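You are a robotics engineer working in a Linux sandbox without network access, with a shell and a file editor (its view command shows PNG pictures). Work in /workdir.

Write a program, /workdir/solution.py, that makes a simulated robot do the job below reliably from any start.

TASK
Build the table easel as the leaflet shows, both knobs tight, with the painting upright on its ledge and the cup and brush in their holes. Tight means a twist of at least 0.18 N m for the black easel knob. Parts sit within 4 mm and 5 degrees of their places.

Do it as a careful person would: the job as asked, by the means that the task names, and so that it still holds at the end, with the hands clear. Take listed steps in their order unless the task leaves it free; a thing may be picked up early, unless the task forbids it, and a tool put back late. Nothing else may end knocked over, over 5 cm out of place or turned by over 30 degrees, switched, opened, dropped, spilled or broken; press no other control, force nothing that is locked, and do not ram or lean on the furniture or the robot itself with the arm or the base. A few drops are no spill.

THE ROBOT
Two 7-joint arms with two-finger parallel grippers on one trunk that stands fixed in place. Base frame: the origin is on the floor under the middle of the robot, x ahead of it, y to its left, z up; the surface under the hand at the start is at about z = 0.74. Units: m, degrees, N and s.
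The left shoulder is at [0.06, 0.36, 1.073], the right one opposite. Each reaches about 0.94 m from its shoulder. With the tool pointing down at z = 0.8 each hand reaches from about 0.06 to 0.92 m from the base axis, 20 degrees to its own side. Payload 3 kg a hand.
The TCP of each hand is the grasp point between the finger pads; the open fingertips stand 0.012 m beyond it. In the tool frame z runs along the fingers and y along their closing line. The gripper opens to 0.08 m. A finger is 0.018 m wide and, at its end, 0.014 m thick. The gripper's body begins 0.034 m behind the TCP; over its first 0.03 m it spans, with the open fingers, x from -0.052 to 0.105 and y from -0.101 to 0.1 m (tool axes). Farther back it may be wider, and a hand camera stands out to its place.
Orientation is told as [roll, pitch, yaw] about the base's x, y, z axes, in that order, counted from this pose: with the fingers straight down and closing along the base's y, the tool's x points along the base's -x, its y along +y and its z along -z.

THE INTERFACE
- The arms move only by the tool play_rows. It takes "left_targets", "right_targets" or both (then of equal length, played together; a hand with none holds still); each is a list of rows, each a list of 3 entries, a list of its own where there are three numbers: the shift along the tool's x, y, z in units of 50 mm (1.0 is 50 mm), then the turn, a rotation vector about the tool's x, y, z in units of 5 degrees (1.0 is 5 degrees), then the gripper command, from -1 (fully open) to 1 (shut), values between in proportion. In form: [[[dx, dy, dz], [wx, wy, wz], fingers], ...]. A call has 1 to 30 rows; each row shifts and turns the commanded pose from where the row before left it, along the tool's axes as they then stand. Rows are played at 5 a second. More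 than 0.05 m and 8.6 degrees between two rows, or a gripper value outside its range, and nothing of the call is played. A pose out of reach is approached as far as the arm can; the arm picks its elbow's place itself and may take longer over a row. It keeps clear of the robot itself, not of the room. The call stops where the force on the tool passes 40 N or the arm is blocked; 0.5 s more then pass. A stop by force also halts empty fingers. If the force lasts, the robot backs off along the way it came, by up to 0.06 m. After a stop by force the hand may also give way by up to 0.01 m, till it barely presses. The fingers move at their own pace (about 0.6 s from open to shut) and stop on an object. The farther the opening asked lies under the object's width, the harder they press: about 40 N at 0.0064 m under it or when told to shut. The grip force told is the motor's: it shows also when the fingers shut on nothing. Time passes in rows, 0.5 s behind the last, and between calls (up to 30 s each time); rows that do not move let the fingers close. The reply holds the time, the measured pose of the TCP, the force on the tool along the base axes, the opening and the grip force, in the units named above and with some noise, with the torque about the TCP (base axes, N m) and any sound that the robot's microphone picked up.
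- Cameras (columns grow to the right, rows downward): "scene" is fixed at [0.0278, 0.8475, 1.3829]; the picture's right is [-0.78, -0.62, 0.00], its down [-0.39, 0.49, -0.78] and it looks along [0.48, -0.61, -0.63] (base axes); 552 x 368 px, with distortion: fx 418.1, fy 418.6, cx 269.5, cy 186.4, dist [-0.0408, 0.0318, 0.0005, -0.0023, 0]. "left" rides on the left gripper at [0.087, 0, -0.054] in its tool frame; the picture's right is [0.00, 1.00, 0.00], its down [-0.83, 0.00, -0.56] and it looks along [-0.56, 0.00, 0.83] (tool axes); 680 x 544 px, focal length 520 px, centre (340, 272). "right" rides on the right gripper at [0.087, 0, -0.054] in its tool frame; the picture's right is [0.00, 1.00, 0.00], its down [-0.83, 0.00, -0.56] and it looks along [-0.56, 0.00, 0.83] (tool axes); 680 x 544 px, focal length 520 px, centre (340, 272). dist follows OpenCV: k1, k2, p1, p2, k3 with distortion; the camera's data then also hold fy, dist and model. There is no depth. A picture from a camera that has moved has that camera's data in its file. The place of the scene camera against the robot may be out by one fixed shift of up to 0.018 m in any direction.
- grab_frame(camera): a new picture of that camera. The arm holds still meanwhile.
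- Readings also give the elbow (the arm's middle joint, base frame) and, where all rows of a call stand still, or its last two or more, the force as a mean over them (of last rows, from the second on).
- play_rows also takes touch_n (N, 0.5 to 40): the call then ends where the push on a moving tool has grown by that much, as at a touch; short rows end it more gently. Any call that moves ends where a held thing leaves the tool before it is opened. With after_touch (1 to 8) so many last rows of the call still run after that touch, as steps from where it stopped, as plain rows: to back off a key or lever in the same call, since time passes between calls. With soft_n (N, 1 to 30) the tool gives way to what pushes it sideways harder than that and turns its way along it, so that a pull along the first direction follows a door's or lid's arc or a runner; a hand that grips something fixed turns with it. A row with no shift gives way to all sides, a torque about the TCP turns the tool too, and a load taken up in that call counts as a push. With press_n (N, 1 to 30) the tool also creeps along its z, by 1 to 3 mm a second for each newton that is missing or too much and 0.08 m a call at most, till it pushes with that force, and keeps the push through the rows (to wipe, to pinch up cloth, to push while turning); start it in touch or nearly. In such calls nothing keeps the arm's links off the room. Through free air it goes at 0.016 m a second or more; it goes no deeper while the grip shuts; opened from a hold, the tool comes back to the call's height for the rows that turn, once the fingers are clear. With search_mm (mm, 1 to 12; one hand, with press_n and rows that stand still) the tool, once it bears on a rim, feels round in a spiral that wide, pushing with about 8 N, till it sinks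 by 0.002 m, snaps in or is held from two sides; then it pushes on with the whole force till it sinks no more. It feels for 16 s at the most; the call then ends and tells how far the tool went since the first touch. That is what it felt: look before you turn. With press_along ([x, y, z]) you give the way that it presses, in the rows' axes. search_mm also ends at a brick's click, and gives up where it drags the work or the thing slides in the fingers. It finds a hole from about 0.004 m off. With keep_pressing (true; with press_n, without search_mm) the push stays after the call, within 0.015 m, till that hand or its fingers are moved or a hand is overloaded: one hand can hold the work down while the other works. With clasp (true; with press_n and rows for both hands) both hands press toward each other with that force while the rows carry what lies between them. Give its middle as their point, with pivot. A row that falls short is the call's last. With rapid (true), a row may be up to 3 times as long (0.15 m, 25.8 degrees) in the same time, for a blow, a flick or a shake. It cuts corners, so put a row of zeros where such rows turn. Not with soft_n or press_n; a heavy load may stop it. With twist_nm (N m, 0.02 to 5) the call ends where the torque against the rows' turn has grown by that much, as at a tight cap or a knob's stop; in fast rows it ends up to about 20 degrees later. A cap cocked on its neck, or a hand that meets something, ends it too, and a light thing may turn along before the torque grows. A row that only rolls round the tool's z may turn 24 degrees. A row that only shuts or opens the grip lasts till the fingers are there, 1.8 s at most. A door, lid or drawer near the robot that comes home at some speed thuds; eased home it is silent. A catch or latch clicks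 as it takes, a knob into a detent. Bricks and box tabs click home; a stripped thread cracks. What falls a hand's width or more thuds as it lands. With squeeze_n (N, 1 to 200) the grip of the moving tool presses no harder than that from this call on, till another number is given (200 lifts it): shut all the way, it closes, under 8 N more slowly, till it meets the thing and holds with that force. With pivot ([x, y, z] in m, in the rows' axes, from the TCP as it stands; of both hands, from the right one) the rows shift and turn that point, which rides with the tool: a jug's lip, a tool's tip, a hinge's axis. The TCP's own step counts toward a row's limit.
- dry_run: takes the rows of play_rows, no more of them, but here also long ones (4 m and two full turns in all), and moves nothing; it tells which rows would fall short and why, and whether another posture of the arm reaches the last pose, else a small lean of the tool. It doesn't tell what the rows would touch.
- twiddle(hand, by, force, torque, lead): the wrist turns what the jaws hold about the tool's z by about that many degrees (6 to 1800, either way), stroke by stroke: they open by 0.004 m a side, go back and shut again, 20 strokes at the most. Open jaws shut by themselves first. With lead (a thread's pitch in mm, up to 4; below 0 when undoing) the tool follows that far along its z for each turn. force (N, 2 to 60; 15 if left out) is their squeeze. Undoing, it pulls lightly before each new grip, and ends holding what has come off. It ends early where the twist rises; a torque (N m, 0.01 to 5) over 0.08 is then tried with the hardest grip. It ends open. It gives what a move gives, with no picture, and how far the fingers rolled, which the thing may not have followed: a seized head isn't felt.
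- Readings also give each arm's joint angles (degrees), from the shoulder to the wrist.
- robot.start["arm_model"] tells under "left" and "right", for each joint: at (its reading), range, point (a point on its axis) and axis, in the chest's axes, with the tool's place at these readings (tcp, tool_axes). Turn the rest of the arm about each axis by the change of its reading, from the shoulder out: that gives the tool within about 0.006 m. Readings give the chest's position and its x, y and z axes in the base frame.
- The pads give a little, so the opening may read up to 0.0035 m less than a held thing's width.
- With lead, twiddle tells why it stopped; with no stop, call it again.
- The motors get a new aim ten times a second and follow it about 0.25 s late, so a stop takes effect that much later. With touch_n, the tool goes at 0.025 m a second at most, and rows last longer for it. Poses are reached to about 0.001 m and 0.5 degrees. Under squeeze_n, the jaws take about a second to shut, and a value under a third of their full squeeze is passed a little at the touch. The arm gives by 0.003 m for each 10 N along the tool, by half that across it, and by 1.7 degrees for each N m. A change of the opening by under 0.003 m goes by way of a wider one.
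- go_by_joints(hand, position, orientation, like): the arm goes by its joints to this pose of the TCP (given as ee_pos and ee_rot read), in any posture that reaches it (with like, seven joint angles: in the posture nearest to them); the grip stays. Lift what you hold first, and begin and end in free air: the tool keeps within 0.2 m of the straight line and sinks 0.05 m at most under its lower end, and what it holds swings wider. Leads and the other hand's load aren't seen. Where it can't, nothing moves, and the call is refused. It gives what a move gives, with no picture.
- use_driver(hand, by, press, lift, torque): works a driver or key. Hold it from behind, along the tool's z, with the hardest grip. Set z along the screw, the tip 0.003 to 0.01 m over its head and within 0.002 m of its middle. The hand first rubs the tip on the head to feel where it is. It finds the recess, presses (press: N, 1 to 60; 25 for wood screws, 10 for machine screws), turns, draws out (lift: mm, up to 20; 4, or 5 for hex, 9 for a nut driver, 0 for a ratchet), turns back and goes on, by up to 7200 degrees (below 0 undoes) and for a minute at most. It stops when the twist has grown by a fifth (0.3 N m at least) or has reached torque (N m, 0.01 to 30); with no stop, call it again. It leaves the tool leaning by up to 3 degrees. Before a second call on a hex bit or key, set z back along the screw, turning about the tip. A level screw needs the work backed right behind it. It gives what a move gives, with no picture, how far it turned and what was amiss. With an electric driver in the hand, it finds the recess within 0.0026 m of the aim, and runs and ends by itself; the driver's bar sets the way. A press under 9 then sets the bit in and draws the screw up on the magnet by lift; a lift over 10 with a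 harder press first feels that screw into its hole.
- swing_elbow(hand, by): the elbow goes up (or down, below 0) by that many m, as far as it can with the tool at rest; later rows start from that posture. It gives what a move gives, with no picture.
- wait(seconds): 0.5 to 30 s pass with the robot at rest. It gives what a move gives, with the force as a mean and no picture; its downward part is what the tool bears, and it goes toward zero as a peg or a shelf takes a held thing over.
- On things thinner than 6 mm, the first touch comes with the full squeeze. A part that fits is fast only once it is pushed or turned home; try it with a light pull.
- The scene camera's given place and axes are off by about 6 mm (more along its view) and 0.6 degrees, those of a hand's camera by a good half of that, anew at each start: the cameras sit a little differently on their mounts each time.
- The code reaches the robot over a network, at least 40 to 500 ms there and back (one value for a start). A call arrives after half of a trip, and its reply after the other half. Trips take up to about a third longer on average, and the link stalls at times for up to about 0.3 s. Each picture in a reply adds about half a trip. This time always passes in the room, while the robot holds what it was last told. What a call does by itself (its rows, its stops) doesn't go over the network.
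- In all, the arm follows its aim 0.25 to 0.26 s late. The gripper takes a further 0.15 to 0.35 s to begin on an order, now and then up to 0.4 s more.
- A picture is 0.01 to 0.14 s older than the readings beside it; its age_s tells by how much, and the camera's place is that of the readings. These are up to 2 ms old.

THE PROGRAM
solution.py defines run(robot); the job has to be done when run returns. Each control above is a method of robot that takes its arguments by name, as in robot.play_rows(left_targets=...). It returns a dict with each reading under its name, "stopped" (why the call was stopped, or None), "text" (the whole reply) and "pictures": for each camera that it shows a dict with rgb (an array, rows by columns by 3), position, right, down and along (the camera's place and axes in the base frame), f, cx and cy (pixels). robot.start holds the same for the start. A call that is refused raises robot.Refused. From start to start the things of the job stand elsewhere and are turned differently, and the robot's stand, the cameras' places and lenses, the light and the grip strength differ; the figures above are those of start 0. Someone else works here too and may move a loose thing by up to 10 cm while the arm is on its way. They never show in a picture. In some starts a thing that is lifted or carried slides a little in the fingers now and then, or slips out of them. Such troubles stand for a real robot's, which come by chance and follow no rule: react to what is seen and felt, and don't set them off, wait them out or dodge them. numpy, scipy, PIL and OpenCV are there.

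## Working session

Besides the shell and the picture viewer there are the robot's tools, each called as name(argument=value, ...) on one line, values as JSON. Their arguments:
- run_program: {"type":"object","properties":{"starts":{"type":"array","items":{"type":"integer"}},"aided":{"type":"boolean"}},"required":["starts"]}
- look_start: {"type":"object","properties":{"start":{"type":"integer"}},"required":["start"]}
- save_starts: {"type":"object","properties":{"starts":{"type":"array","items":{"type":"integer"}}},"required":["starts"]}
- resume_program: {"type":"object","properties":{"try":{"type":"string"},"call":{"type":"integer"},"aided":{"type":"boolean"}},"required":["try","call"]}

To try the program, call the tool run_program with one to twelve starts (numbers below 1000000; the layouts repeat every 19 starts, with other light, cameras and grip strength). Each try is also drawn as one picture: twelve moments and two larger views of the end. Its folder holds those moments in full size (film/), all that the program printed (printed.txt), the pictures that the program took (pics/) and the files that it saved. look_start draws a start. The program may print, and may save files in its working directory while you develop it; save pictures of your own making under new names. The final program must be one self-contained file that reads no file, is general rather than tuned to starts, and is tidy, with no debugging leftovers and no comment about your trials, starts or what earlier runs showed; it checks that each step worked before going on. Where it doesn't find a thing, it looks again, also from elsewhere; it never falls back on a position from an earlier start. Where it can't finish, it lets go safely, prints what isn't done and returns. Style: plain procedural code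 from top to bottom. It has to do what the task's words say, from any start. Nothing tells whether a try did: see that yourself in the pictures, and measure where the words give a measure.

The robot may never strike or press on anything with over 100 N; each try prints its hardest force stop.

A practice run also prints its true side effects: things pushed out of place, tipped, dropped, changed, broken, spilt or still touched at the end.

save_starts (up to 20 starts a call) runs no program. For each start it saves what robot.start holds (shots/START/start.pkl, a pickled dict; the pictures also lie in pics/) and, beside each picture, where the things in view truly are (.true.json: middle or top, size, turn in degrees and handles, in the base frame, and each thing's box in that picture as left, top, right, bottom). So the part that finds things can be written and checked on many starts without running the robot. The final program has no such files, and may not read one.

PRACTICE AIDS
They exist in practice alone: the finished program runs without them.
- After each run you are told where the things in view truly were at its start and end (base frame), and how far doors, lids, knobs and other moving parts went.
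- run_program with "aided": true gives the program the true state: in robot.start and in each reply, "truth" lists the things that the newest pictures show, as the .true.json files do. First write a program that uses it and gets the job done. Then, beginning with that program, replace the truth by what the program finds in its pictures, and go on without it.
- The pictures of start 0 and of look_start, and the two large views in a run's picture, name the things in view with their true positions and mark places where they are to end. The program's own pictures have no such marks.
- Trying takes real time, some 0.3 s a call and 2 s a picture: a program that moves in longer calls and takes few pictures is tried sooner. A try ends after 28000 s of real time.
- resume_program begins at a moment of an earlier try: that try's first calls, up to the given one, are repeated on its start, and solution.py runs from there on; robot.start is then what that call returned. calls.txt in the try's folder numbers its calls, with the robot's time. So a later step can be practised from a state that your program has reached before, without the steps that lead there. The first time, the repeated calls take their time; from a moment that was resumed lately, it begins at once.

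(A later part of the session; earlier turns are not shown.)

```bash
cd /workdir && cat src/30_fit.py src/32_colour.py src/35_room.py src/40_motion.py
```

```text
# ---------------------------------------------------------------- fitting a model to pictures

def given_pose(picture):
    axes = np.column_stack([picture["right"], picture["down"], picture["along"]])
    return frame(picture["position"], Rotation.from_matrix(axes).as_matrix())


def view_from(picture, hand, opening):
    """What the fitting needs of one picture of a hand's camera."""
    rgb = np.asarray(picture["rgb"], np.float32)
    return {"hand": hand, "given": given_pose(picture), "tool": given_pose(picture) @ inverse(state["bracket"][hand]),
            "f": picture["f"], "centre": np.array([picture["cx"], picture["cy"]]) - 0.5, "opening": opening,
            "rgb": rgb, "tone": cv2.GaussianBlur(np.sqrt(rgb + 10), (0, 0), 0.7)}


def tool_pose(reply, hand):
    angles = Rotation.from_euler("xyz", reply[hand + "_ee_rot"], degrees=True).as_matrix()
    return frame(reply[hand + "_ee_pos"], angles @ DOWN)


def camera_of(view):
    return view["given"] @ state["mount"][view["hand"]]


def project(view, points):
    local = apply(inverse(camera_of(view)), points)
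    return local[..., :2] / np.maximum(local[..., 2:], 1e-4) * view["f"] + view["centre"], local


def in_picture(view, pixels, local, border=3):
    height, width = view["rgb"].shape[:2]
    return (local[..., 2] > 0.02) & (pixels > border).all(-1) & (pixels < (width - border, height - border)).all(-1)


def hidden(eye, points, bodies):
    """Which points are hidden from the eye by (pose, pieces, growth) bodies."""
    blocked = np.zeros(len(points), bool)
    for pose, pieces, growth in bodies:
        back = inverse(pose)
        start = apply(back, eye)
        rays = apply(back, points) - start
        length = np.linalg.norm(rays, axis=1)
        for piece in pieces:
            offset = piece["middle"] - start
            near = offset @ offset - (rays @ offset / length) ** 2 < (piece["radius"] + abs(growth)) ** 2
            near = np.nonzero(near & ~blocked)[0]
            if len(near):
                normals = piece["planes"][:, :3]
                rate = rays[near] @ normals.T
                cross = (growth - normals @ start - piece["planes"][:, 3]) / np.where(rate == 0, 1e-12, rate)
                enter = np.maximum(np.where(rate < 0, cross, 0).max(1), 0)
                blocked[near] = enter < np.minimum(np.where(rate >= 0, cross, 1).min(1), 1)
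    return blocked


def finger_bodies(tool, opening):
    return [(tool @ pose, FINGER, 1.5 * MM) for pose in finger_poses(opening)]


def visible_edges(view, parts, others):
    """Edge points and tangents (base frame) of (kind, pose) parts that this view shows."""
    eye = camera_of(view)[:3, 3]
    points, tangents, spacing = [], [], []
    for kind, pose in parts:
        model = SHAPES[kind]
        points.append(apply(pose, model["points"]))
        tangents.append(model["tangents"] @ pose[:3, :3].T)
        if len(model["flanks"]):
            local = apply(inverse(pose), eye)
            facing = unit(local * (1, 1, 0))
            axis, radius = model["flanks"][:, :3], model["flanks"][:, 3:]
            sine = np.minimum(radius / max(np.hypot(*local[:2]), 1e-6), 1)
            for side in (-1, 1):
                spoke = sine * facing + side * np.sqrt(1 - sine ** 2) * np.cross(Z, facing)
                points.append(apply(pose, axis + radius * spoke)[sine[:, 0] < 0.9])
                tangents.append(np.tile(pose[:3, 2], (len(points[-1]), 1)))
    points, tangents = np.vstack(points), np.vstack(tangents)
    keep = in_picture(view, *project(view, points)) & (np.abs((unit(points - eye) * tangents).sum(1)) < 0.985)
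    points, tangents = points[keep], tangents[keep]
    bodies = [(pose, SHAPES[kind]["solids"], -0.15 * MM) for kind, pose in list(parts) + list(others)]
    keep = ~hidden(eye, points, bodies + finger_bodies(view["tool"], view["opening"]))
    return points[keep], tangents[keep]


def edge_profiles(view, points, tangents, reach):
    """Contrast across each edge point at half-pixel steps, and how the point moves across the edge."""
    pixels, local = project(view, points)
    ahead = project(view, points + tangents * 0.5 * MM)[0] - pixels
    along = unit(ahead)
    across = along[:, ::-1] * (1, -1)
    steps = np.arange(-2 * reach - 1, 2 * reach + 2) / 2
    tones = 0
    for offset in (-1.5, 0, 1.5):
        grid = (pixels[:, None] + steps[:, None] * across[:, None] + offset * along[:, None]).astype(np.float32)
        tones = tones + cv2.remap(view["tone"], grid, None, cv2.INTER_LINEAR, borderMode=cv2.BORDER_REPLICATE) / 3
    slope = tones[:, 2:] - tones[:, :-2]
    grey = slope.mean(-1, keepdims=True)
    contrast = np.sqrt(grey[..., 0] ** 2 + 3 * ((slope - grey) ** 2).sum(-1))
    gain = np.column_stack([across, -(across * local[:, :2]).sum(1) / local[:, 2]]) * (view["f"] / local[:, 2:])
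    weight = np.minimum(1, np.linalg.norm(ahead, axis=1) * 4 / 4.0)
    return contrast, gain @ camera_of(view)[:3, :3].T, weight


def edge_peaks(contrast):
    """Sub-pixel places and strengths of the contrast peaks of each profile."""
    left, middle, right = contrast[:, :-2], contrast[:, 1:-1], contrast[:, 2:]
    is_peak = (middle >= left) & (middle > right) & (middle > 0.07)
    fine = 0.5 * (left - right) / np.minimum(left - 2 * middle + right, -1e-6)
    places = (np.arange(middle.shape[1]) - (middle.shape[1] - 1) / 2 + np.clip(fine, -1, 1)) / 2
    return places, np.where(is_peak, middle ** 2 / (middle ** 2 + 0.25 ** 2), 0)


def twist_rates(points, gain, pivot):
    local, gain = apply(inverse(pivot), points), gain @ pivot[:3, :3]
    return np.hstack([gain, np.cross(local, gain)])


def best_start(contrast, rates, weight, spread):
    """Searches the whole prior for the move that puts the edge points on the most contrast."""
    rng = np.random.default_rng(0)
    pick = rng.permutation(len(rates))[:350]
    score = (contrast[pick] / (contrast[pick] + 0.4) * weight[pick, None]).astype(np.float32)
    rates, middle = rates[pick], (contrast.shape[1] - 1) / 2
    steps = np.vstack([np.zeros(6), rng.normal(size=(2500, 6)) * spread])
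    for blur in (4.0, 2.5, 1.5, 1.0, 0.7):
        soft = cv2.GaussianBlur(score, (0, 0), sigmaX=blur, sigmaY=0.01)
        soft[:, [0, -1]] = 0
        index = np.clip(steps @ rates.T * 2 + middle + 0.5, 0, 2 * middle).astype(int)
        value = soft[np.arange(len(pick)), index].sum(1) / weight[pick].sum() - 0.004 * ((steps / spread) ** 2).sum(1)
        best = steps[np.argsort(-value)[:40]]
        scatter = np.linalg.inv(rates.T @ rates / len(pick) / (0.35 * blur) ** 2 + np.diag(4 / spread ** 2))
        steps = np.vstack([best, np.repeat(best, 25, 0) + rng.normal(size=(1000, 6)) @ np.linalg.cholesky(scatter).T])
    return best[0]


def spread_of(shift_mm, turn_degrees):
    return np.r_[np.ones(3) * shift_mm * MM, np.radians(np.ones(3) * turn_degrees)]


def fit(parts, views, pivot, spread, others=(), calibrate=False, search=True):
    """Moves rigidly joined (kind, pose) parts until their edges lie on those in the views.

    spread is how far they may be off, along and about the pivot's axes. With calibrate the cameras' mounts are
    fitted too. Returns the move (base frame), the share of edge points that match, and the remaining uncertainty.
    """
    step = np.zeros(6)
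    hands = [hand for hand in HANDS if calibrate and any(view["hand"] == hand for view in views)]
    prior = np.concatenate([spread] + [spread_of(4, 0.5)] * len(hands))
    stages = ([None] if search else []) + ([8.0, 5.0, 3.0] if calibrate else []) + [2.0, 1.2, 0.8]
    for scale in stages:
        move = pivot @ small_move(step) @ inverse(pivot)
        placed = [(kind, move @ pose) for kind, pose in parts]
        reach = 36 if scale is None else int(2.5 * scale + 3)
        contrast, rates, weight = [], [], []
        for view in views:
            points, tangents = visible_edges(view, placed, others)
            if len(points):
                profile, gain, share = edge_profiles(view, points, tangents, reach)
                mounts = [-twist_rates(points, gain, camera_of(view)) * (hand == view["hand"]) for hand in hands]
                contrast.append(profile)
                rates.append(np.hstack([twist_rates(points, gain, shifted(pivot, pivot[:3, :3] @ step[:3]))] + mounts))
                weight.append(share)
        if sum(map(len, weight)) < 12:
            return np.eye(4), 0.0, spread
        contrast, rates, weight = np.vstack(contrast), np.vstack(rates), np.concatenate(weight)
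        if scale is None:
            step = best_start(contrast, rates[:, :6], weight, spread)
            continue
        places, strength = edge_peaks(contrast)
        so_far = np.concatenate([step] + [np.r_[state["mount"][hand][:3, 3], turn_between(np.eye(4), state["mount"][hand])] for hand in hands])
        change = np.zeros(len(prior))
        for _ in range(8):
            miss = places - (rates @ change)[:, None]
            match = strength * np.exp(-0.5 * (miss / scale) ** 2)
            chosen = np.arange(len(miss)), match.argmax(1)
            trust = match[chosen] * weight / max(1.0, 0.5 * scale) ** 2 * min(1.0, 300 / weight.sum()) ** 0.5
            normal = rates.T @ (rates * trust[:, None]) + np.diag(prior ** -2)
            change = np.linalg.solve(normal, rates.T @ (trust * places[chosen]) - so_far / prior ** 2)
        step = np.r_[step[:3] + change[:3], (Rotation.from_rotvec(change[3:6]) * Rotation.from_rotvec(step[3:])).as_rotvec()]
        for i, hand in enumerate(hands):
            state["mount"][hand] = state["mount"][hand] @ small_move(change[6 * i + 6:6 * i + 12])
    quality = (weight * (match[chosen] > 0.2)).sum() / weight.sum()
    return pivot @ small_move(step) @ inverse(pivot), quality, np.sqrt(np.diag(np.linalg.inv(normal)))[:6]



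# ---------------------------------------------------------------- colours and maps

# Red over green, blue over green and lightness (logarithms), each counted from the table's colour, and their spreads.
COLOURS = {
    "table": ((0, 0, -0.1), (0.035, 0.035, 0.45)),
    "grey": ((0.11, 0.12, -0.28), (0.045, 0.04, 0.22)),
    "black": ((0.13, 0.10, -0.95), (0.07, 0.06, 0.3)),
    "pale": ((0.33, -0.26, 0.0), (0.09, 0.09, 0.35)),
    "dark": ((0.42, -0.08, -0.62), (0.09, 0.08, 0.3)),
    "red": ((1.05, 0.0, -0.45), (0.25, 0.12, 0.35)),
    "teal": ((-0.6, 0.1, -0.65), (0.3, 0.1, 0.5)),
    "purple": ((0.6, 0.8, -0.6), (0.25, 0.27, 0.35)),
    "white": ((0.12, 0.07, 0.35), (0.05, 0.06, 0.18)),
    "paint": ((0.2, -0.85, -0.15), (0.4, 0.28, 0.35)),
}
CELL = 2 * MM
MAP_CORNER = np.array([0.16, -0.70])
MAP_SIZE = (820, 430)


def colour_shares(view):
    """For each colour, how surely each pixel has it."""
    if "shares" not in view:
        logs = np.log(cv2.GaussianBlur(view["rgb"], (0, 0), 0.8) + 5)
        tints = np.dstack([logs[..., 0] - logs[..., 1], logs[..., 2] - logs[..., 1], logs.mean(-1)])
        sample = tints[::6, ::6].reshape(-1, 3)
        sample = sample[(sample[:, 2] > 3.9) & (sample[:, 1] - sample[:, 0] > -0.3)]
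        greenness = -sample[:, :2].sum(1)
        table = np.median(sample[greenness > np.percentile(greenness, 90)], axis=0)
        for _ in range(4):
            table = np.median(sample[np.linalg.norm(sample[:, :2] - table[:2], axis=1) < 0.06], axis=0)
        tints -= table
        odds = {name: np.exp(-0.5 * (((tints - np.float32(mean)) / np.float32(spread)) ** 2).sum(-1)) for name, (mean, spread) in COLOURS.items()}
        total = sum(odds.values()) + 2e-4
        shares = view["shares"] = {name: value / total for name, value in odds.items()}
        dimmer = cv2.morphologyEx(cv2.GaussianBlur(tints[..., 2], (0, 0), 1.5), cv2.MORPH_BLACKHAT, np.ones((61, 61), np.uint8))
        shares["dim"] = (shares["grey"] + shares["black"]) * np.clip(dimmer / 0.45, 0, 1)
    return view["shares"]


def open_pixels(view):
    """Which pixels are not covered by the hand's own fingers."""
    free = np.ones(view["rgb"].shape[:2], np.float32)
    for pose, pieces, _ in finger_bodies(view["given"] @ inverse(state["bracket"][view["hand"]]), view["opening"]):
        outline = cv2.convexHull(project(view, apply(pose, np.vstack([piece["corners"] for piece in pieces])))[0].astype(np.int32))
        cv2.fillConvexPoly(free, outline, 0)
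        cv2.polylines(free, [outline], True, 0, 60)
    return free


def colour_map(views, colours, height):
    """A plan of one level: the share of the views that see one of the colours there (rows: x, columns: y)."""
    total, count = 0, 0
    for view in views:
        pixels, local = project(view, np.array([(*MAP_CORNER + CELL * np.array(step), height) for step in ((0, 1), (1, 0), (0, 0))]))
        lens = np.array([[view["f"], 0, view["centre"][0]], [0, view["f"], view["centre"][1]], [0, 0, 1]])
        warp = lens @ (local - np.array([[1], [1], [0]]) * local[2]).T
        free = view["free"] = view["free"] if "free" in view else open_pixels(view)
        layers = np.dstack([sum(colour_shares(view)[name] for name in colours) * free, free])
        plan = cv2.warpPerspective(layers, warp, MAP_SIZE, flags=cv2.INTER_LINEAR | cv2.WARP_INVERSE_MAP)
        ahead = warp[2, 0] * np.arange(MAP_SIZE[0]) + warp[2, 1] * np.arange(MAP_SIZE[1])[:, None] + warp[2, 2] > 0
        total, count = total + plan[..., 0] * ahead, count + plan[..., 1] * ahead
    return (total / np.maximum(count, 0.5)).astype(np.float32)


# ---------------------------------------------------------------- keeping clear

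def kind_of(name):
    return name.split()[0]


def parts_now(without=()):
    """(kind, pose) of every known thing, also of those in a hand."""
    held = {name: tool(hand) @ grip for hand, (name, grip) in state["held"].items()}
    return [(kind_of(name), pose) for name, pose in {**state["poses"], **held}.items() if name not in without]


def bodies_of(parts):
    return [(pose, SHAPES[kind]["solids"]) for kind, pose in parts]


def hand_bodies(pose, width):
    return [(pose, PALM)] + [(pose @ finger, FINGER) for finger in finger_poses(width)]


def arm_bodies(hand):
    points = arm_chain(hand, joints(hand)[None])[0][0]
    links = [(frame(points[a], align(Z, unit(points[b] - points[a]))), LINK) for a, b in ((1, 3), (3, 4))]
    return links + hand_bodies(tool(hand), opening(hand))


def other(hand):
    return HANDS[1 - HANDS.index(hand)]


def distances(bodies, points, limit):
    """How far each point is from the table and the (pose, pieces) bodies, up to limit."""
    flat = points.reshape(-1, 3)
    columns = np.ascontiguousarray(flat.T)
    nearest = np.minimum(columns[2] - state["table"], limit)
    for pose, pieces in bodies:
        corners = apply(pose, np.vstack([piece["corners"] for piece in pieces]))
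        low, high = corners.min(0) - limit, corners.max(0) + limit
        near = np.nonzero(columns[2] < high[2])[0]
        for axis in (1, 0, 2):
            values = columns[axis, near]
            near = near[(values > low[axis]) & (values < high[axis])]
        if len(near):
            local = apply(inverse(pose), flat[near]).T
            for piece in pieces:
                sides = piece["planes"][:, :3] @ local + piece["planes"][:, 3:]
                away = sides.max(0)
                if len(sides) == 6:
                    away = np.minimum(away, 0) + np.sqrt((np.maximum(sides, 0) ** 2).sum(0))
                nearest[near] = np.minimum(nearest[near], away)
    return nearest.reshape(points.shape[:-1])


def carried(poses, points):
    return points @ poses[:, :3, :3].transpose(0, 2, 1) + poses[:, None, :3, 3]


def finger_points(width):
    return np.vstack([apply(finger, FINGER_SKIN) for finger in finger_poses(width)])


def finger_room(poses, width, bodies, limit=0.012):
    return distances(bodies, carried(poses, finger_points(width)), limit).min(1)


def palm_room(poses, bodies, limit=0.012):
    return distances(bodies, carried(poses, PALM_SKIN), limit + 4 * MM).min(1) - 4 * MM


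def arm_room(hand, poses, bodies, limit=0.012):
    """Spare room of the arm's links at each tool pose; far below zero where a pose is out of reach."""
    points, spare = postures(hand, poses)
    room = distances(bodies, link_points(points), limit + LINK_RADIUS).min(1) - LINK_RADIUS
    return np.minimum(room, (spare - 4) * 0.5 * MM)


def room_along(hand, poses, limit=0.012):
    """Spare room of the whole arm and its load at each pose of a path."""
    poses = np.array(poses)
    load = state["held"].get(hand)
    bodies, mate = bodies_of(parts_now(load[:1] if load else ())), arm_bodies(other(hand))
    room = np.min([finger_room(poses, opening(hand), bodies, limit), palm_room(poses, bodies, limit),
                   arm_room(hand, poses, bodies + mate, limit)], axis=0)
    room = np.minimum(room, distances(mate, carried(poses, PALM_SKIN[::3]), limit + 0.03).min(1) - 0.03)
    if load:
        skin = apply(load[1], SHAPES[kind_of(load[0])]["skin"])
        room = np.minimum(room, distances(bodies + mate, carried(poses, skin), limit).min(1))
    return room

# ---------------------------------------------------------------- moving

def call(name, **arguments):
    reply = getattr(state["robot"], name)(**arguments)
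    state["read"].update(reply)
    note_call(name, arguments, reply)  #DBG
    return reply


def tool(hand):
    return tool_pose(state["read"], hand)


def opening(hand):
    return state["read"][hand + "_grip_width"]


def joints(hand):
    return np.array(state["read"][hand + "_joint angles"], float)


def posed(position, spin=0.0, lean=(0, 0, 0)):
    """A tool pose: fingers down, spun about the vertical, then leaned by a rotation vector (degrees)."""
    return frame(position, turn(lean, 1) @ turn(Z, spin) @ DOWN)


def spin_and_lean(pose):
    lean = align(-Z, pose[:3, 2])
    return yaw_of(lean.T @ -pose[:3, 0]), np.degrees(Rotation.from_matrix(lean).as_rotvec())


def line(hand, start, end, step=0.04, angle=7.0):
    """Poses from start (left out) to end; the tool spins the way round that the wrist allows."""
    (spin0, lean0), (spin1, lean1) = spin_and_lean(start), spin_and_lean(end)
    spin = wrist_roll(hand, end)[0] - wrist_roll(hand, start)[0]
    spin = wrap(spin1 - spin0) if abs(spin) > 340 else spin
    shift = end[:3, 3] - start[:3, 3]
    count = int(np.ceil(max(np.linalg.norm(shift) / step, np.hypot(abs(spin), 1.2 * np.linalg.norm(lean1 - lean0)) / angle, 1e-6)))
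    return [posed(start[:3, 3] + t * shift, spin0 + t * spin, lean0 + t * (lean1 - lean0)) for t in np.arange(1, count + 1) / count]


def rows_to(hand, poses):
    rows = []
    for before, after in zip([state["aim"][hand]] + poses, poses):
        step = inverse(before) @ after
        rows.append([(step[:3, 3] / 0.05).tolist(), (np.degrees(turn_between(np.eye(4), step)) / 5).tolist(), state["grip"][hand]])
    return rows


def play(hand, poses, **options):
    """Plays a list of poses; returns why the arm stopped early, or None."""
    for first in range(0, len(poses), 30):
        part = poses[first:first + 30]
        reply = call("play_rows", **{hand + "_targets": rows_to(hand, part)}, **options)
        if reply["stopped"]:
            state["aim"][hand] = aim_after_stop(hand, [state["aim"][hand]] + part, reply["stopped"])
            return reply["stopped"]
        state["aim"][hand] = part[-1]
    return None


def aim_after_stop(hand, poses, reason):
    if "on the row's line" not in reason:
        return tool(hand)
    nearest = min(poses, key=lambda pose: gap(pose, tool(hand))[0])
    way = unit(poses[-1][:3, 3] - poses[0][:3, 3])
    return shifted(nearest, way * (way @ (tool(hand)[:3, 3] - nearest[:3, 3])))


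def move(hand, end, step=0.04, angle=7.0, **options):
    return play(hand, line(hand, state["aim"][hand], end, step, angle), **options)


def route(hand, end):
    """The lowest clear way to a pose: up, across and down. Returns its corners and its spare room."""
    start = state["aim"][hand]
    lowest = max(start[2, 3], end[2, 3])
    best = None, -np.inf
    for rise, pull in itertools.product([0, 0.03, 0.07, 0.12, 0.18, 0.25, 0.33], [0, 0.1]):
        above = [shifted(pose, Z * (lowest + rise - pose[2, 3])) for pose in (start, end)]
        tucked = [shifted(pose, pull * unit(state["arm"][hand]["point"][0] - pose[:3, 3]) * (1, 1, 0)) for pose in above]
        for corners in [[above[0], above[1], end]] if pull == 0 else [[above[0], *tucked, above[1], end], [*tucked, end]]:
            legs = [line(hand, a, b, 0.02, 8) for a, b in zip([start] + corners, corners)]
            poses = np.array(sum(legs, []))
            from_ends = np.min([np.linalg.norm(poses[:, :3, 3] - pose[:3, 3], axis=1) for pose in (start, end)], axis=0)
            room = room_along(hand, poses)
            room = (room + np.where(room > 0, 0.01 * np.clip(1 - from_ends / 0.15, 0, 1), 0)).min()
            if room > best[1]:
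                best = corners, room
            if room > 0.01:
                return best
    return best


def travel(hand, end, step=0.04):
    corners, room = route(hand, end)
    if room < 0:
        raise RuntimeError(f"no clear way for the {hand} hand")
    legs = [line(hand, a, b, step) for a, b in zip([state["aim"][hand]] + corners, corners) if max(gap(a, b)) > 1e-5]
    stopped = play(hand, sum(legs, []))
    if stopped:
        raise RuntimeError(f"the {hand} hand was stopped on its way: {stopped}")


def nudge(hand, by, step=0.02, **options):
    return move(hand, shifted(state["aim"][hand], by), step, **options)


def set_grip(hand, width, **options):
    state["grip"][hand] = float(np.clip(1 - width / 0.04, -1, 1))
    return play(hand, [state["aim"][hand]], **options)


def look(hand):
    view = view_from(call("grab_frame", camera=hand)["pictures"][hand], hand, opening(hand))
    keep_view(view)  #DBG
    return view


def eye_pose(hand, target, distance, heading, tilt):
    """The tool pose whose camera looks at a point, tilted from straight down toward a heading."""
    bracket = state["bracket"][hand]
    rotation = turn(Z, heading) @ turn(Y, np.degrees(np.arccos(bracket[2, 2])) - tilt) @ DOWN
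    return frame(target - rotation @ (bracket[:3, 3] + distance * bracket[:3, 2]), rotation)


def start_up(robot):
    state.update(robot=robot, read=dict(robot.start), mount={hand: np.eye(4) for hand in HANDS}, grip={hand: -1.0 for hand in HANDS})
    state.update(poses={}, held={}, table=0.74)
    state["aim"] = {hand: tool(hand) for hand in HANDS}
    state["bracket"] = {hand: inverse(tool(hand)) @ given_pose(robot.start["pictures"][hand]) for hand in HANDS}

    chest = frame(robot.start["chest position"], np.array(robot.start["chest axes"]).T)
    state["arm"] = {}
    for hand in HANDS:
        model = robot.start["arm_model"][hand]
        axes = Rotation.from_matrix(np.array(model["tool_axes"]).T).as_matrix()
        state["arm"][hand] = {"at": np.array(model["at"]), "range": np.array(model["range"]), "point": apply(chest, model["point"]),
                              "axis": unit(np.array(model["axis"]) @ chest[:3, :3].T), "tool": chest @ frame(model["tcp"], axes)}
```

```bash
cd /workdir && cat src/50_find.py src/60_plan.py dev/dbg.py dev/t_plan.py dev/x_survey.py dev/t_find.py dev/build.py dev/env.py
```

```text
# ---------------------------------------------------------------- finding things

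def rest(colours, rotation=None, level=0.5, turns=2, body=None, loose=(0.5, 0.5), support=6, tries=1):
    """How a kind of thing lies about: its colours, its attitude, the share of its height at which it is matched,
    how many ways round its outline looks the same, how many of its pieces count, and how far it may be tipped."""
    return {"colours": colours.split(), "rotation": np.eye(3) if rotation is None else rotation, "level": level,
            "turns": turns, "body": body, "loose": loose, "support": support * MM, "tries": tries}


RESTS = {
    "base": [rest("pale", level=0.9, support=0, loose=(0.05, 0.05))],
    "small_tray": [rest("grey black red", level=0.3, support=0, turns=4, body=1, loose=(0.1, 0.1))],
    "long_tray": [rest("grey black dark pale", level=0.3, support=0, turns=4, body=1, loose=(0.1, 0.1))],
    "leaflet": [rest("white pale dark black grey", level=0, support=0, body=1, tries=3)],
    "ledge": [rest("dark", level=0.4, support=9, loose=(4, 2))],
    "rail": [rest("dark", level=0.8, support=8, turns=1, loose=(12, 2))],
    "upright": [rest("pale", turn(Y, -90), level=0.9, support=12, body=4)],
    "slat": [rest("pale", level=0.7, turns=1)],
    "painting": [rest("paint white", tries=3)],
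    "brace": [rest("dark", body=1)],
    "peg": [rest("red", turn(Y, 90), body=1)],
    "brush": [rest("purple", level=0.4, turns=0, loose=(1, 1))],
    "cup": [rest("teal", level=0.7, support=4, turns=0, loose=(3, 3))],
    "knob": [rest(colour, level=0.7, support=4, turns=0, loose=(10, 10), tries=5) for colour in ("dim", "black")],
}


def to_cells(points):
    return (points[..., :2] - MAP_CORNER)[..., ::-1] / CELL


def outline_mask(points, size, offset=(0, 0)):
    mask = np.zeros(size, np.uint8)
    cv2.fillConvexPoly(mask, cv2.convexHull(np.round(16 * (points + offset)).astype(np.int32)), 1, shift=4)
    return mask


def table_top(views):
    """Which cells of the map are table."""
    green = (colour_map(views, ["table"], state["table"]) > 0.9).astype(np.uint8)
    green = cv2.morphologyEx(green, cv2.MORPH_OPEN, np.ones((7, 7), np.uint8))
    patches = cv2.findContours(green, cv2.RETR_EXTERNAL, cv2.CHAIN_APPROX_SIMPLE)[0]
    patches = [patch for patch in patches if cv2.contourArea(patch) > 1500]
    return outline_mask(cv2.boxPoints(cv2.minAreaRect(np.vstack(patches))), green.shape)


def guesses(kind, lying, views, allowed):
    """The best matches of a thing's outline with the map of its colours, as (score, pose)."""
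    corners = SHAPES[kind]["corners"] @ lying["rotation"].T
    body = np.vstack([piece["corners"] for piece in SHAPES[kind]["solids"][:lying["body"]]]) @ lying["rotation"].T
    middle = (body.min(0) + body.max(0)) / 2 * (1, 1, 0) + corners[:, 2].min() * Z
    floor = state["table"] + lying["support"]
    plan = colour_map(views, lying["colours"], floor + lying["level"] * np.ptp(corners[:, 2]))
    rows, columns = np.nonzero(allowed)
    radius = int(np.linalg.norm((body - middle)[:, :2], axis=1).max() / CELL) + 7
    yaws = [0] if lying["turns"] == 0 else np.arange(0, 180, np.clip(200 / radius, 3, 12))
    top, left = max(0, rows.min() - 10), max(0, columns.min() - 10)
    plan, scores = (plan * allowed)[top:rows.max() + 10, left:columns.max() + 10], []
    for yaw in yaws:
        inside = outline_mask(((body - middle) @ turn(Z, yaw).T)[:, 1::-1] / CELL, (2 * radius + 1,) * 2, (radius, radius))
        around = cv2.dilate(inside, cv2.getStructuringElement(cv2.MORPH_ELLIPSE, (11, 11))) - cv2.dilate(inside, np.ones((3, 3), np.uint8))
        scores.append(cv2.filter2D(plan, -1, (inside / inside.sum() - 0.8 * around / around.sum()).astype(np.float32), borderType=cv2.BORDER_CONSTANT))
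    best, which = np.max(scores, axis=0), np.argmax(scores, axis=0)
    found = []
    for _ in range(lying["tries"]):
        row, column = np.unravel_index(best.argmax(), best.shape)
        pose = frame((*MAP_CORNER + CELL * np.array([row + top, column + left]), floor), turn(Z, yaws[which[row, column]]))
        for quarter in range(max(1, lying["turns"])):
            found.append((best[row, column], pose @ frame(rotation=turn(Z, 360 * quarter / max(1, lying["turns"]))) @ frame(-middle, lying["rotation"])))
        cv2.circle(best, (int(column), int(row)), max(8, radius // 6), -1, -1)
    return found


def pivot_of(kind, pose):
    """The middle of a thing, with the axes turned about the vertical as the thing is."""
    flat = [axis for axis in pose[:3, :3].T if abs(axis[2]) < 0.75]
    extent = np.ptp(SHAPES[kind]["corners"] @ pose[:3, :3].T @ np.array(flat).T, axis=0)
    return frame(apply(pose, SHAPES[kind]["middle"]), turn(Z, yaw_of(flat[extent.argmax()])))


def refined(kind, pose, views, spread, others, search=True):
    move, quality, _ = fit([(kind, pose)], views, pivot_of(kind, pose), spread, others, search=search)
    return move @ pose, quality


def free_cells(without, trays):
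    """The table's cells that no known part covers; trays count as free if asked."""
    allowed = state["top"].copy()
    for kind, pose in parts_now(without):
        if not (trays and "tray" in kind):
            allowed[outline_mask(to_cells(apply(pose, SHAPES[kind]["corners"])), allowed.shape) > 0] = 0
    return allowed


def flower_share(pose, views):
    """How much more paint the views show on the painting's front than on its back."""
    points = apply(pose, np.array([(x, 0, z) for x in np.linspace(-45, 45, 7) for z in np.linspace(30, 140, 7)]) * MM)
    balance = 0.0
    for view in views:
        pixels, local = project(view, points)
        pixels = pixels[in_picture(view, pixels, local)].astype(int)
        facing = unit(points.mean(0) - camera_of(view)[:3, 3]) @ pose[:3, 1]
        balance += facing * colour_shares(view)["paint"][pixels[:, 1], pixels[:, 0]].sum() / len(points)
    return balance


def search(name, views, within=None):
    """Looks for a thing on the table, or within an outline; returns its pose and how well it matches."""
    kind = kind_of(name)
    others = [part for part in parts_now([name]) if "tray" not in part[0]]
    allowed = free_cells([name], RESTS[kind][0]["support"] > 0)
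    if within is not None:
        allowed &= outline_mask(to_cells(within), allowed.shape)
    results = [(0.0, None)]
    for lying in RESTS[kind] if allowed.any() else []:
        spread = spread_of([3, 3, 4 if lying["support"] else 0.5], [*lying["loose"], 2.5])
        for score, pose in guesses(kind, lying, views, allowed):
            if score > 0.1 and (kind != "painting" or flower_share(pose, views) >= 0):
                pose, quality = refined(kind, pose, views, spread, others)
                results.append((quality * score ** 0.5, pose))
                print("   ", name, round(float(score), 2), round(quality, 2), p6(pose)) if DBG.get("verbose") else 0  #DBG
    value, pose = max(results, key=lambda result: result[0])
    return pose, value


# ---------------------------------------------------------------- choosing how to hold a part

def grips(points, width, tilts, closing=Y, approach=-Z, cost=0.0):
    """Ways to hold a part: tool poses in its frame, tilted about the closing line, with the camera on either side."""
    found = []
    for point, tilt, side in itertools.product(points, tilts, (1, -1)):
        along = turn(closing, tilt) @ approach
        axes = np.column_stack([np.cross(side * closing, along), side * closing, along])
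        found.append({"tool": frame_mm(*point, axes), "width": width * MM, "cost": cost})
    return found


def both_ways(*tilts):
    return sorted({sign * tilt for tilt in tilts for sign in (1, -1)})


GRIPS = {
    "upright": [grip for closing, width in ((Y, 24), (X, 20)) for sign in (1, -1) for z, tilts in ((178, (35, 42, 50, 60)), (105, (90,)))
                for out in (3, 8) for grip in grips([z * Z + sign * out * np.cross(closing, Z)], width, sign * np.array(tilts), closing)],
    "brace": grips([(0, 14, 24), (0, 20, 19), (0, 26, 17)], 10, both_ways(0, 10, 20, 27, 34, 41, 48, 55, 62), X),
    "peg": grips([(8.5, 0, -12), (9.5, 0, -15)], 14, both_ways(0, 10, 15, 20, 25, 35), approach=-X)
    + grips([(11, 0, -17), (12, 0, -20)], 14, both_ways(20, 25, 35, 45, 55), approach=-X, cost=0.5),
    "ledge": grips([(0, -43, 26.5)], 6, [0], cost=1.5) + grips([(x, -12.5, 18) for x in both_ways(0, 6, 12, 18)], 67, both_ways(0, 15, 25, 32)),
    "slat": grips([(x, 0, z) for x in both_ways(0, 5, 10, 15) for z in (33, 39)], 6, both_ways(0, 12, 20, 26, 32))
    + [grip for sign in (1, -1) for grip in grips([(sign * x, 0, 36) for x in (50, 57, 64)], 6, sign * np.array([20, 28, 36, 44]), cost=1.0)],
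    "rail": grips([(x, 0, 15) for x in both_ways(0, 20)], 28, both_ways(0, 15)) + grips([(0, 0, 18)], 28, [0], cost=1.0),
    "knob": grips([(0, 0, 15)], 27, [0]) + grips([(0, 0, 18)], 27, [0], cost=0.7) + grips([(0, 0, 17)], 27, both_ways(20, 35, 50), cost=1.0),
    "painting": grips([(0, 0, 136)], 4, both_ways(0, 15, 30)),
    "brush": grips([(0, 0, 124)], 8, both_ways(0, 12)) + grips([(0, 0, 100)], 8, both_ways(45, 55), cost=0.5),
    "cup": grips([(0, 0, z) for z in (27, 32)], 40, both_ways(0, 10, 20, 30, 40)),
}
SPINS = {"slat": 2, "rail": 2, "peg": 48, "knob": 24, "brush": 24, "cup": 24}


def usable_grips(kind):
    """The grips at which the part itself leaves the palm free."""
    skin = SHAPES[kind]["skin"]
    return [grip for grip in GRIPS[kind] if min(depth_in(piece, apply(inverse(grip["tool"]), skin)).min() for piece in PALM) > 3 * MM]


def tilt_cost(poses):
    tilt = np.degrees(np.arccos(np.clip(-poses[..., 2, 2], -1, 1)))
    return np.where(tilt < 80, (tilt / 50) ** 2, np.inf)


def room_cost(room):
    return np.where(room > 0.5 * MM, 3 * (1 - np.minimum(room, 0.012) / 0.012) ** 2, np.inf)


def stations(kind, pose, choices, bodies, out, gapes, length=0.04, drop=0.0):
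    """For each hand and grip, the cheapest way to hold a part that is at a pose and to leave along out.

    Gives rows of (cost, tool pose, opening, height above the pose at which the hand has to stop).
    """
    count = SPINS.get(kind, 1)
    spins = np.array([pose @ frame(rotation=turn(Z, 360 * k / count)) for k in range(count)])
    levels = np.r_[np.arange(0, drop + MM, 0.006), np.arange(drop + 0.02, length + 0.021, 0.03)]
    stops = np.count_nonzero(levels < drop + MM)
    best = {hand: [(np.inf, None, 0, 0)] * len(choices) for hand in HANDS}
    owners, tools, costs = [], [], []
    for index, grip in enumerate(choices):
        poses = spins @ grip["tool"]
        poses = poses[np.isfinite(tilt_cost(poses))]
        if len(poses):
            path = np.repeat(poses[:, None], len(levels), 1)
            path[..., :3, 3] += levels[:, None] * out
            flat = path.reshape(-1, 4, 4)
            widths = [min(grip["width"] + gape, 0.08) for gape in gapes]
            palm = room_cost(palm_room(flat, bodies))
            cost = np.array([palm + room_cost(4 * finger_room(flat, width, bodies, 0.003)) + 0.4 * k for k, width in enumerate(widths)])
            cost = np.maximum.accumulate(cost.reshape(len(widths), len(poses), -1)[..., ::-1], axis=2)[..., ::-1][..., :stops]
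            cost = cost + tilt_cost(poses)[:, None] + 60 * levels[:stops] + (levels[:stops] > 0)
            for k in np.nonzero(np.isfinite(cost.min((0, 2))))[0]:
                gape, stop = np.unravel_index(cost[:, k].argmin(), cost[:, k].shape)
                owners.append((index, poses[k], widths[gape], levels[stop]))
                tools.append(path[k, [stop, -1]])
                costs.append(cost[gape, k, stop])
    for hand in HANDS if owners else ():
        total = costs + room_cost(arm_room(hand, np.vstack(tools), bodies).reshape(-1, 2).min(1))
        for cost, (index, *how) in zip(total, owners):
            if cost < best[hand][index][0]:
                best[hand][index] = (cost, *how)
    return best


def levelled(pose):
    """A part's attitude with its most nearly vertical axis set straight."""
    axis = pose[:3, np.abs(pose[2, :3]).argmax()]
    return align(axis * np.sign(axis[2]), Z) @ pose[:3, :3]


def resting_spots(name):
    """Poses in which a part can be set down for a new grip: on the base, on a tray or on the table."""
    model, attitude = SHAPES[kind_of(name)], levelled(state["poses"][name])
    foot = frame(-attitude @ model["middle"] * (1, 1, 0) - (model["corners"] @ attitude[2]).min() * Z, attitude)
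    bodies = bodies_of(parts_now([name]))
    radius = np.linalg.norm(apply(foot, model["corners"])[:, :2], axis=1).max() + 0.015
    disc = np.column_stack([np.vstack([circle(share * radius, 40) for share in (0, 0.3, 0.5, 0.7, 0.85, 1)]), np.zeros(240)])
    base = state["poses"]["base"]
    grid = np.array([(x, y, state["table"] + z) for x in np.arange(0.3, 0.8, 0.03) for y in np.arange(-0.35, 0.6, 0.03) for z in (0, 6 * MM)])
    cells = to_cells(grid[:, None] + disc).astype(int)
    flat = state["top"][cells[..., 1], cells[..., 0]].all(1) & (distances(bodies, grid[:, None] + disc + 3 * MM * Z, 0.01).min(1) > MM)
    grid = grid[flat & (distances(bodies, grid[:, None] + disc - 3 * MM * Z, 0.01).max(1) < 0)]
    merit = distances(bodies, grid + 0.13 * Z, 0.12) - 0.2 * np.linalg.norm(grid[:, :2] - (0.45, base[1, 3] - 0.1), axis=1)
    spots = list(apply(base, np.array([(0, -50, 26), (0, 0, 26), (0, 50, 26)]) * MM))
    for point in grid[np.argsort(-merit)]:
        if len(spots) < 6 and min(np.linalg.norm(point - spot) for spot in spots) > 0.08:
            spots.append(point)
    yaws = [0] if SPINS.get(kind_of(name), 1) > 2 and abs(attitude[2, 2]) > 0.9 else range(0, 360, 30)
    poses = [frame(spot, turn(Z, yaw)) @ foot for spot in spots for yaw in yaws]
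    return [pose for pose in poses if distances(bodies, apply(pose, model["skin"]) + 0.01 * Z, 0.01).min() > 0.008]


def plan(names, goal):
    """Chooses which of the parts to take, with which hand and grip, and whether to set it down once on the way."""
    kind, place = kind_of(goal), PLACES[goal]
    choices, base = usable_grips(kind), state["poses"]["base"]
    extra = np.array([grip["cost"] for grip in choices])
    scores = lambda found: {hand: np.array([row[0] for row in found[hand]]) + extra for hand in HANDS}
    everything = bodies_of(parts_now())
    ends = stations(kind, base @ place["pose"], choices, everything, -base[:3, :3] @ place["way"], [0.012, 0.007], place["entry"], place["drop"])
    end_costs = scores(ends)
    if kind == "knob":
        for hand in HANDS:
            end_costs[hand][[grip["tool"][2, 2] > -0.99 for grip in choices]] = np.inf
    options, starts = [], {}
    DBG["ends"], DBG["starts"], DBG["choices"] = ends, starts, choices  #DBG
    for name in names:
        starts[name] = stations(kind, state["poses"][name], choices, bodies_of(parts_now([name])), Z, [0.024, 0.012])
        for hand in HANDS:
            total = scores(starts[name])[hand] + end_costs[hand] - extra
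            index = total.argmin()
            options.append((total[index], name, hand, choices[index], starts[name][hand][index], ends[hand][index], None))
    if min(option[0] for option in options) > RELAY_COST + 1 and kind not in ("peg", "brush", "painting"):
        for name in names:
            start_costs = scores(starts[name])
            standing = tilt_cost(frame(rotation=levelled(state["poses"][name])) @ np.array([grip["tool"] for grip in choices]))
            shortlist = sorted({index for costs in (start_costs, end_costs) for hand in HANDS
                                for index in np.argsort(costs[hand] + standing)[:4] if np.isfinite(costs[hand][index])})
            for spot in resting_spots(name) if shortlist else []:
                middle = stations(kind, spot, [choices[index] for index in shortlist], bodies_of(parts_now([name])), Z, [0.024])
                there = {hand: np.array([row[0] for row in middle[hand]]) for hand in HANDS}
                onward = min((there[hand] + end_costs[hand][shortlist]).min() for hand in HANDS)
                for hand in HANDS:
                    total = start_costs[hand][shortlist] + there[hand]
                    k = total.argmin()
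                    options.append((RELAY_COST + total[k] + onward, name, hand, choices[shortlist[k]], starts[name][hand][shortlist[k]], middle[hand][k], spot))
    return min(options, key=lambda option: option[0])


RELAY_COST = 2.0
import pickle
np.set_printoptions(precision=2,suppress=True,linewidth=200)
def load(f):
    r=pickle.load(open(f,'rb')); h=[k for k in r['pictures'] if k!='scene'][0]
    return view_from(r['pictures'][h],h,r.get('opening',0.08))
def use_start(i):
    import types
    d=pickle.load(open('/workdir/shots/%d/start.pkl'%(i%19),'rb'))
    start_up(types.SimpleNamespace(start=d))
    return d
def draw(view,parts,others=(),z=2,crop=False,pad=25,size=None,fingers=False):
    im=view['rgb'][...,::-1].astype(np.uint8)
    px=project(view,visible_edges(view,parts,others)[0])[0] if parts else np.zeros((0,2))
    x0=y0=0
    if crop and len(px):
        c=(px.min(0)+px.max(0))/2; s=int((px.max(0)-px.min(0)).max()+2*pad); s=min(s,680)
        x0,y0=int(c[0]-s/2),int(c[1]-s/2)
        im=cv2.warpAffine(im,np.float32([[1,0,-x0],[0,1,-y0]]),(s,s)); z=(size or 480)/s
    im=cv2.resize(im,None,fx=z,fy=z,interpolation=cv2.INTER_CUBIC)
    for p in px: cv2.circle(im,tuple(int(round(v*16)) for v in ((p-(x0,y0)+0.5)*z-0.5)),14,(255,255,0),-1,cv2.LINE_AA,4)
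    if fingers:
        for pose,pieces,g in finger_bodies(view['tool'],view['opening']):
            for pc in pieces:
                for a,b in pc['edges']:
                    q=(project(view,apply(pose,[a,b]))[0]-(x0,y0)+0.5)*z
                    cv2.line(im,tuple(q[0].astype(int).tolist()),tuple(q[1].astype(int).tolist()),(255,0,255),1)
    if crop: im=cv2.resize(im,(size or 480,size or 480))
    return np.ascontiguousarray(im[::-1,::-1])
def sheet(ims,cols,out):
    ims=list(ims)
    while len(ims)%cols: ims.append(ims[0]*0)
    cv2.imwrite(out,np.vstack([np.hstack(ims[i:i+cols]) for i in range(0,len(ims),cols)]))
def p6(T):
    return np.r_[T[:3,3]*1000,Rotation.from_matrix(T[:3,:3]).as_euler('xyz',degrees=True)]
DBG={'n':0,'v':0}
def note_call(name,arguments,reply):
    DBG['n']+=1
    r=state['read']
    with open('log.txt','a') as f:
        a={k:(len(v) if k.endswith('targets') else v) for k,v in arguments.items()}
        f.write('%d %s %s -> %s\n'%(DBG['n'],name,a,reply.get('stopped')))
        for h in HANDS:
            if h+'_targets' in arguments or arguments.get('hand')==h:
                f.write('    %s %s F%s T%s w%.1f g%.0f q%s\n'%(h,np.array(r[h+'_ee_pos'])*1000,r[h+'_ee_rot'],r[h+'_wrist_force'],r[h+'_wrist_torque'],r[h+'_grip_width']*1000,r[h+'_gripper_force'],r[h+'_joint angles']) if 0 else '    %s %s %s F%s T%s w%.1f g%.0f q%s\n'%(h,np.array(r[h+'_ee_pos'])*1000,r[h+'_ee_rot'],r[h+'_wrist_force'],r[h+'_wrist_torque'],r[h+'_grip_width']*1000,r[h+'_gripper_force'],r[h+'_joint angles']))
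    with open('texts.txt','a') as f: f.write('## %d\n%s\n'%(DBG['n'],reply.get('text')))
def keep_view(view):
    DBG['v']+=1; view['id']=DBG['v']
    d={k:v for k,v in view.items() if k not in('rgb','tone')}; d['rgb']=view['rgb'].astype(np.uint8); d['bracket']=state['bracket']; d['mount']=dict(state['mount']); d['call']=DBG['n']
    d['poses']=dict(state['poses']); d['held']=dict(state['held']); d['read']={k:v for k,v in state['read'].items() if k not in ('pictures','text','arm_model','truth')}
    pickle.dump(d,open('v%03d.pkl'%DBG['v'],'wb'))
def loadv(f,mount=False):
    d=pickle.load(open(f,'rb')); d['rgb']=d['rgb'].astype(np.float32); d['tone']=cv2.GaussianBlur(np.sqrt(d['rgb']+10),(0,0),0.7); state['bracket']=d['bracket']
    if mount: state['mount']=dict(d['mount'])
    return d
def truth_of(i):
    import json
    th={}
    for c in ['scene','left','right']:
        for t in json.load(open(f'/workdir/shots/{i%19}/pics/000_{c}.true.json'))['things']: th[(t['name'],tuple(t['centre']))]=t
    names={'easel base':'base','easel upright':'upright','easel brace':'brace','red ledge peg':'peg','easel ledge':'ledge','easel slat':'slat','easel top rail':'rail','flower painting':'painting','teal dipper':'cup','purple brush':'brush','black easel knob':'knob'}
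    return [(names[t['name']],np.array(t['centre']),t['yaw'],t['tilt']) for t in th.values()]
from env import *
import time
def tl(P): return np.degrees(np.arccos(np.clip(-P[2,2],-1,1)))
for i in map(int,sys.argv[1:]):
    use_start(i); state['poses'],_,state['top']=pickle.load(open(f'found{i}.pkl','rb'))
    P=state['poses']
    # settle heights as a calibrated survey would give them
    for n,p in P.items():
        k=kind_of(n); low=apply(p,SHAPES[k]['corners'])[:,2].min()
        lv=[0.74] if k in('base','small_tray','long_tray','leaflet') else [0.746] if k in('slat','brace','peg','brush','painting') else [0.752] if k=='upright' else [0.74,0.746,0.752]
        p[2,3]+=min(lv,key=lambda z:abs(z-(low-0.002)))-low
    print('start',i,p6(P['base'])[[0,1,5]].round()); t=time.time()
    for goal in PLACES:
        k=kind_of(goal); out=''
        for leg in range(3):
            names=[n for n in P if kind_of(n)==k and n not in PLACES]
            c,name,hand,grip,s,e,spot=plan(names,goal)
            if not np.isfinite(c): out+=' FAIL ends '+str({h:round(min(r[0] for r in DBG['ends'][h]),1) for h in HANDS})+str([{h:round(min(r[0] for r in st[h]),1) for h in HANDS} for st in DBG['starts'].values()]).replace('np.float64',''); name=names[0]; break
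            first=c if leg==0 else first
            g=grip['tool']; out+=' | %.1f %s %s@%s w%.0f pick %.1f/t%.0f put %.1f/t%.0f%s'%(c,hand[0],name[-1],(g[:3,3]*1000).round().astype(int),grip['width']*1000,s[0],tl(s[1]),e[0],tl(e[1]),' drop%.0f'%(e[3]*1000) if e[3] else '')
            if spot is None: break
            P[name]=spot
        del P[name]; P[goal]=P['base']@PLACES[goal]['pose']
        print('  %-9s'%goal[:9],out.replace('np.float64','')) if (len(sys.argv)<3 or 'FAIL' in out or first>3.5) else 0
    print('  %.0f s'%(time.time()-t))
def run(robot):
    start_up(robot)
    for hand in HANDS: nudge(hand,Z*(1.2-tool(hand)[2,3]),0.045)
    move('right',posed((0.42,-0.45,1.2)))
    for hand,side,spots in (('left',1,[(0.42,0.20),(0.70,0.22),(0.68,0.55),(0.42,0.58)]),('right',-1,[(0.42,-0.05),(0.70,-0.05),(0.70,-0.36),(0.42,-0.38)])):
        for x,y in spots:
            bearing=yaw_of((x-0.06,y-side*0.36))
            move(hand,eye_pose(hand,np.array([x,y,0.74]),0.58,bearing-side*160,0)); look(hand)
from env import *
import glob,time
ims=[]; DBG['verbose']=len(sys.argv)==2
for i in map(int,sys.argv[1:]):
    use_start(i); T=truth_of(i)
    vs=[loadv(f) for f in sorted(glob.glob(f'../runs/009_start{i}/v*.pkl'))]
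    t=time.time(); state['top']=table_top(vs); out=[]
    for name in ['base','small_tray','long_tray','leaflet','ledge','rail','upright 0','upright 1','slat 0','slat 1','slat 2','painting','brace 0','brace 1','peg 0','peg 1','brush','cup','knob 0','knob 1']:
        pose,val=search(name,vs,apply(state['poses']['small_tray'],SHAPES['small_tray']['corners']) if kind_of(name) in ('slat','painting','brace','peg','brush') else None); k=kind_of(name)
        if name=='base':
            for _ in range(2):
                mv,q,u=fit([('base',pose)],vs,pivot_of(k,pose),spread_of([3,3,0.01],[.05,.05,1]),calibrate=True,search=False); pose=mv@pose
        state['poses'][name]=pose
        c=apply(pose,SHAPES[k]['middle']); e=[np.linalg.norm(c-t_[1])*1000 for t_ in T if t_[0]==k]
        out.append('%s%d/%s'%(name[:2],val*100,'%.0f'%min(e) if e else '-'))
    print(i,'%.0fs'%(time.time()-t),*out)
    pickle.dump((state['poses'],state['mount'],state['top']),open(f'found{i}.pkl','wb'))
    ims+=[draw(vs[j],parts_now(),z=1.4) for j in (0,1,5,6)]
sheet(ims[:4],2,'a.png')
import sys,glob,re
def text(extra=None,final=False):
    s=''.join(open(f).read() for f in sorted(glob.glob('/workdir/src/*.py')))
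    if final: s=''.join(l for l in s.splitlines(True) if '#DBG' not in l)
    if extra: s+='\n\n'+''.join(open(e).read()+'\n' for e in extra)
    return s
if __name__=='__main__':
    a=sys.argv[1:]
    if a==['final']: open('/workdir/solution.py','w').write(text(final=True))
    else: open('/workdir/solution.py','w').write(text(['/workdir/dev/dbg.py']+a))
import sys; sys.path.insert(0,'/workdir/dev')
import build
exec(compile(build.text(['/workdir/dev/dbg.py']),'/workdir/dev/all_dump.py','exec'))
open('/workdir/dev/all_dump.py','w').write(build.text(['/workdir/dev/dbg.py']))
```

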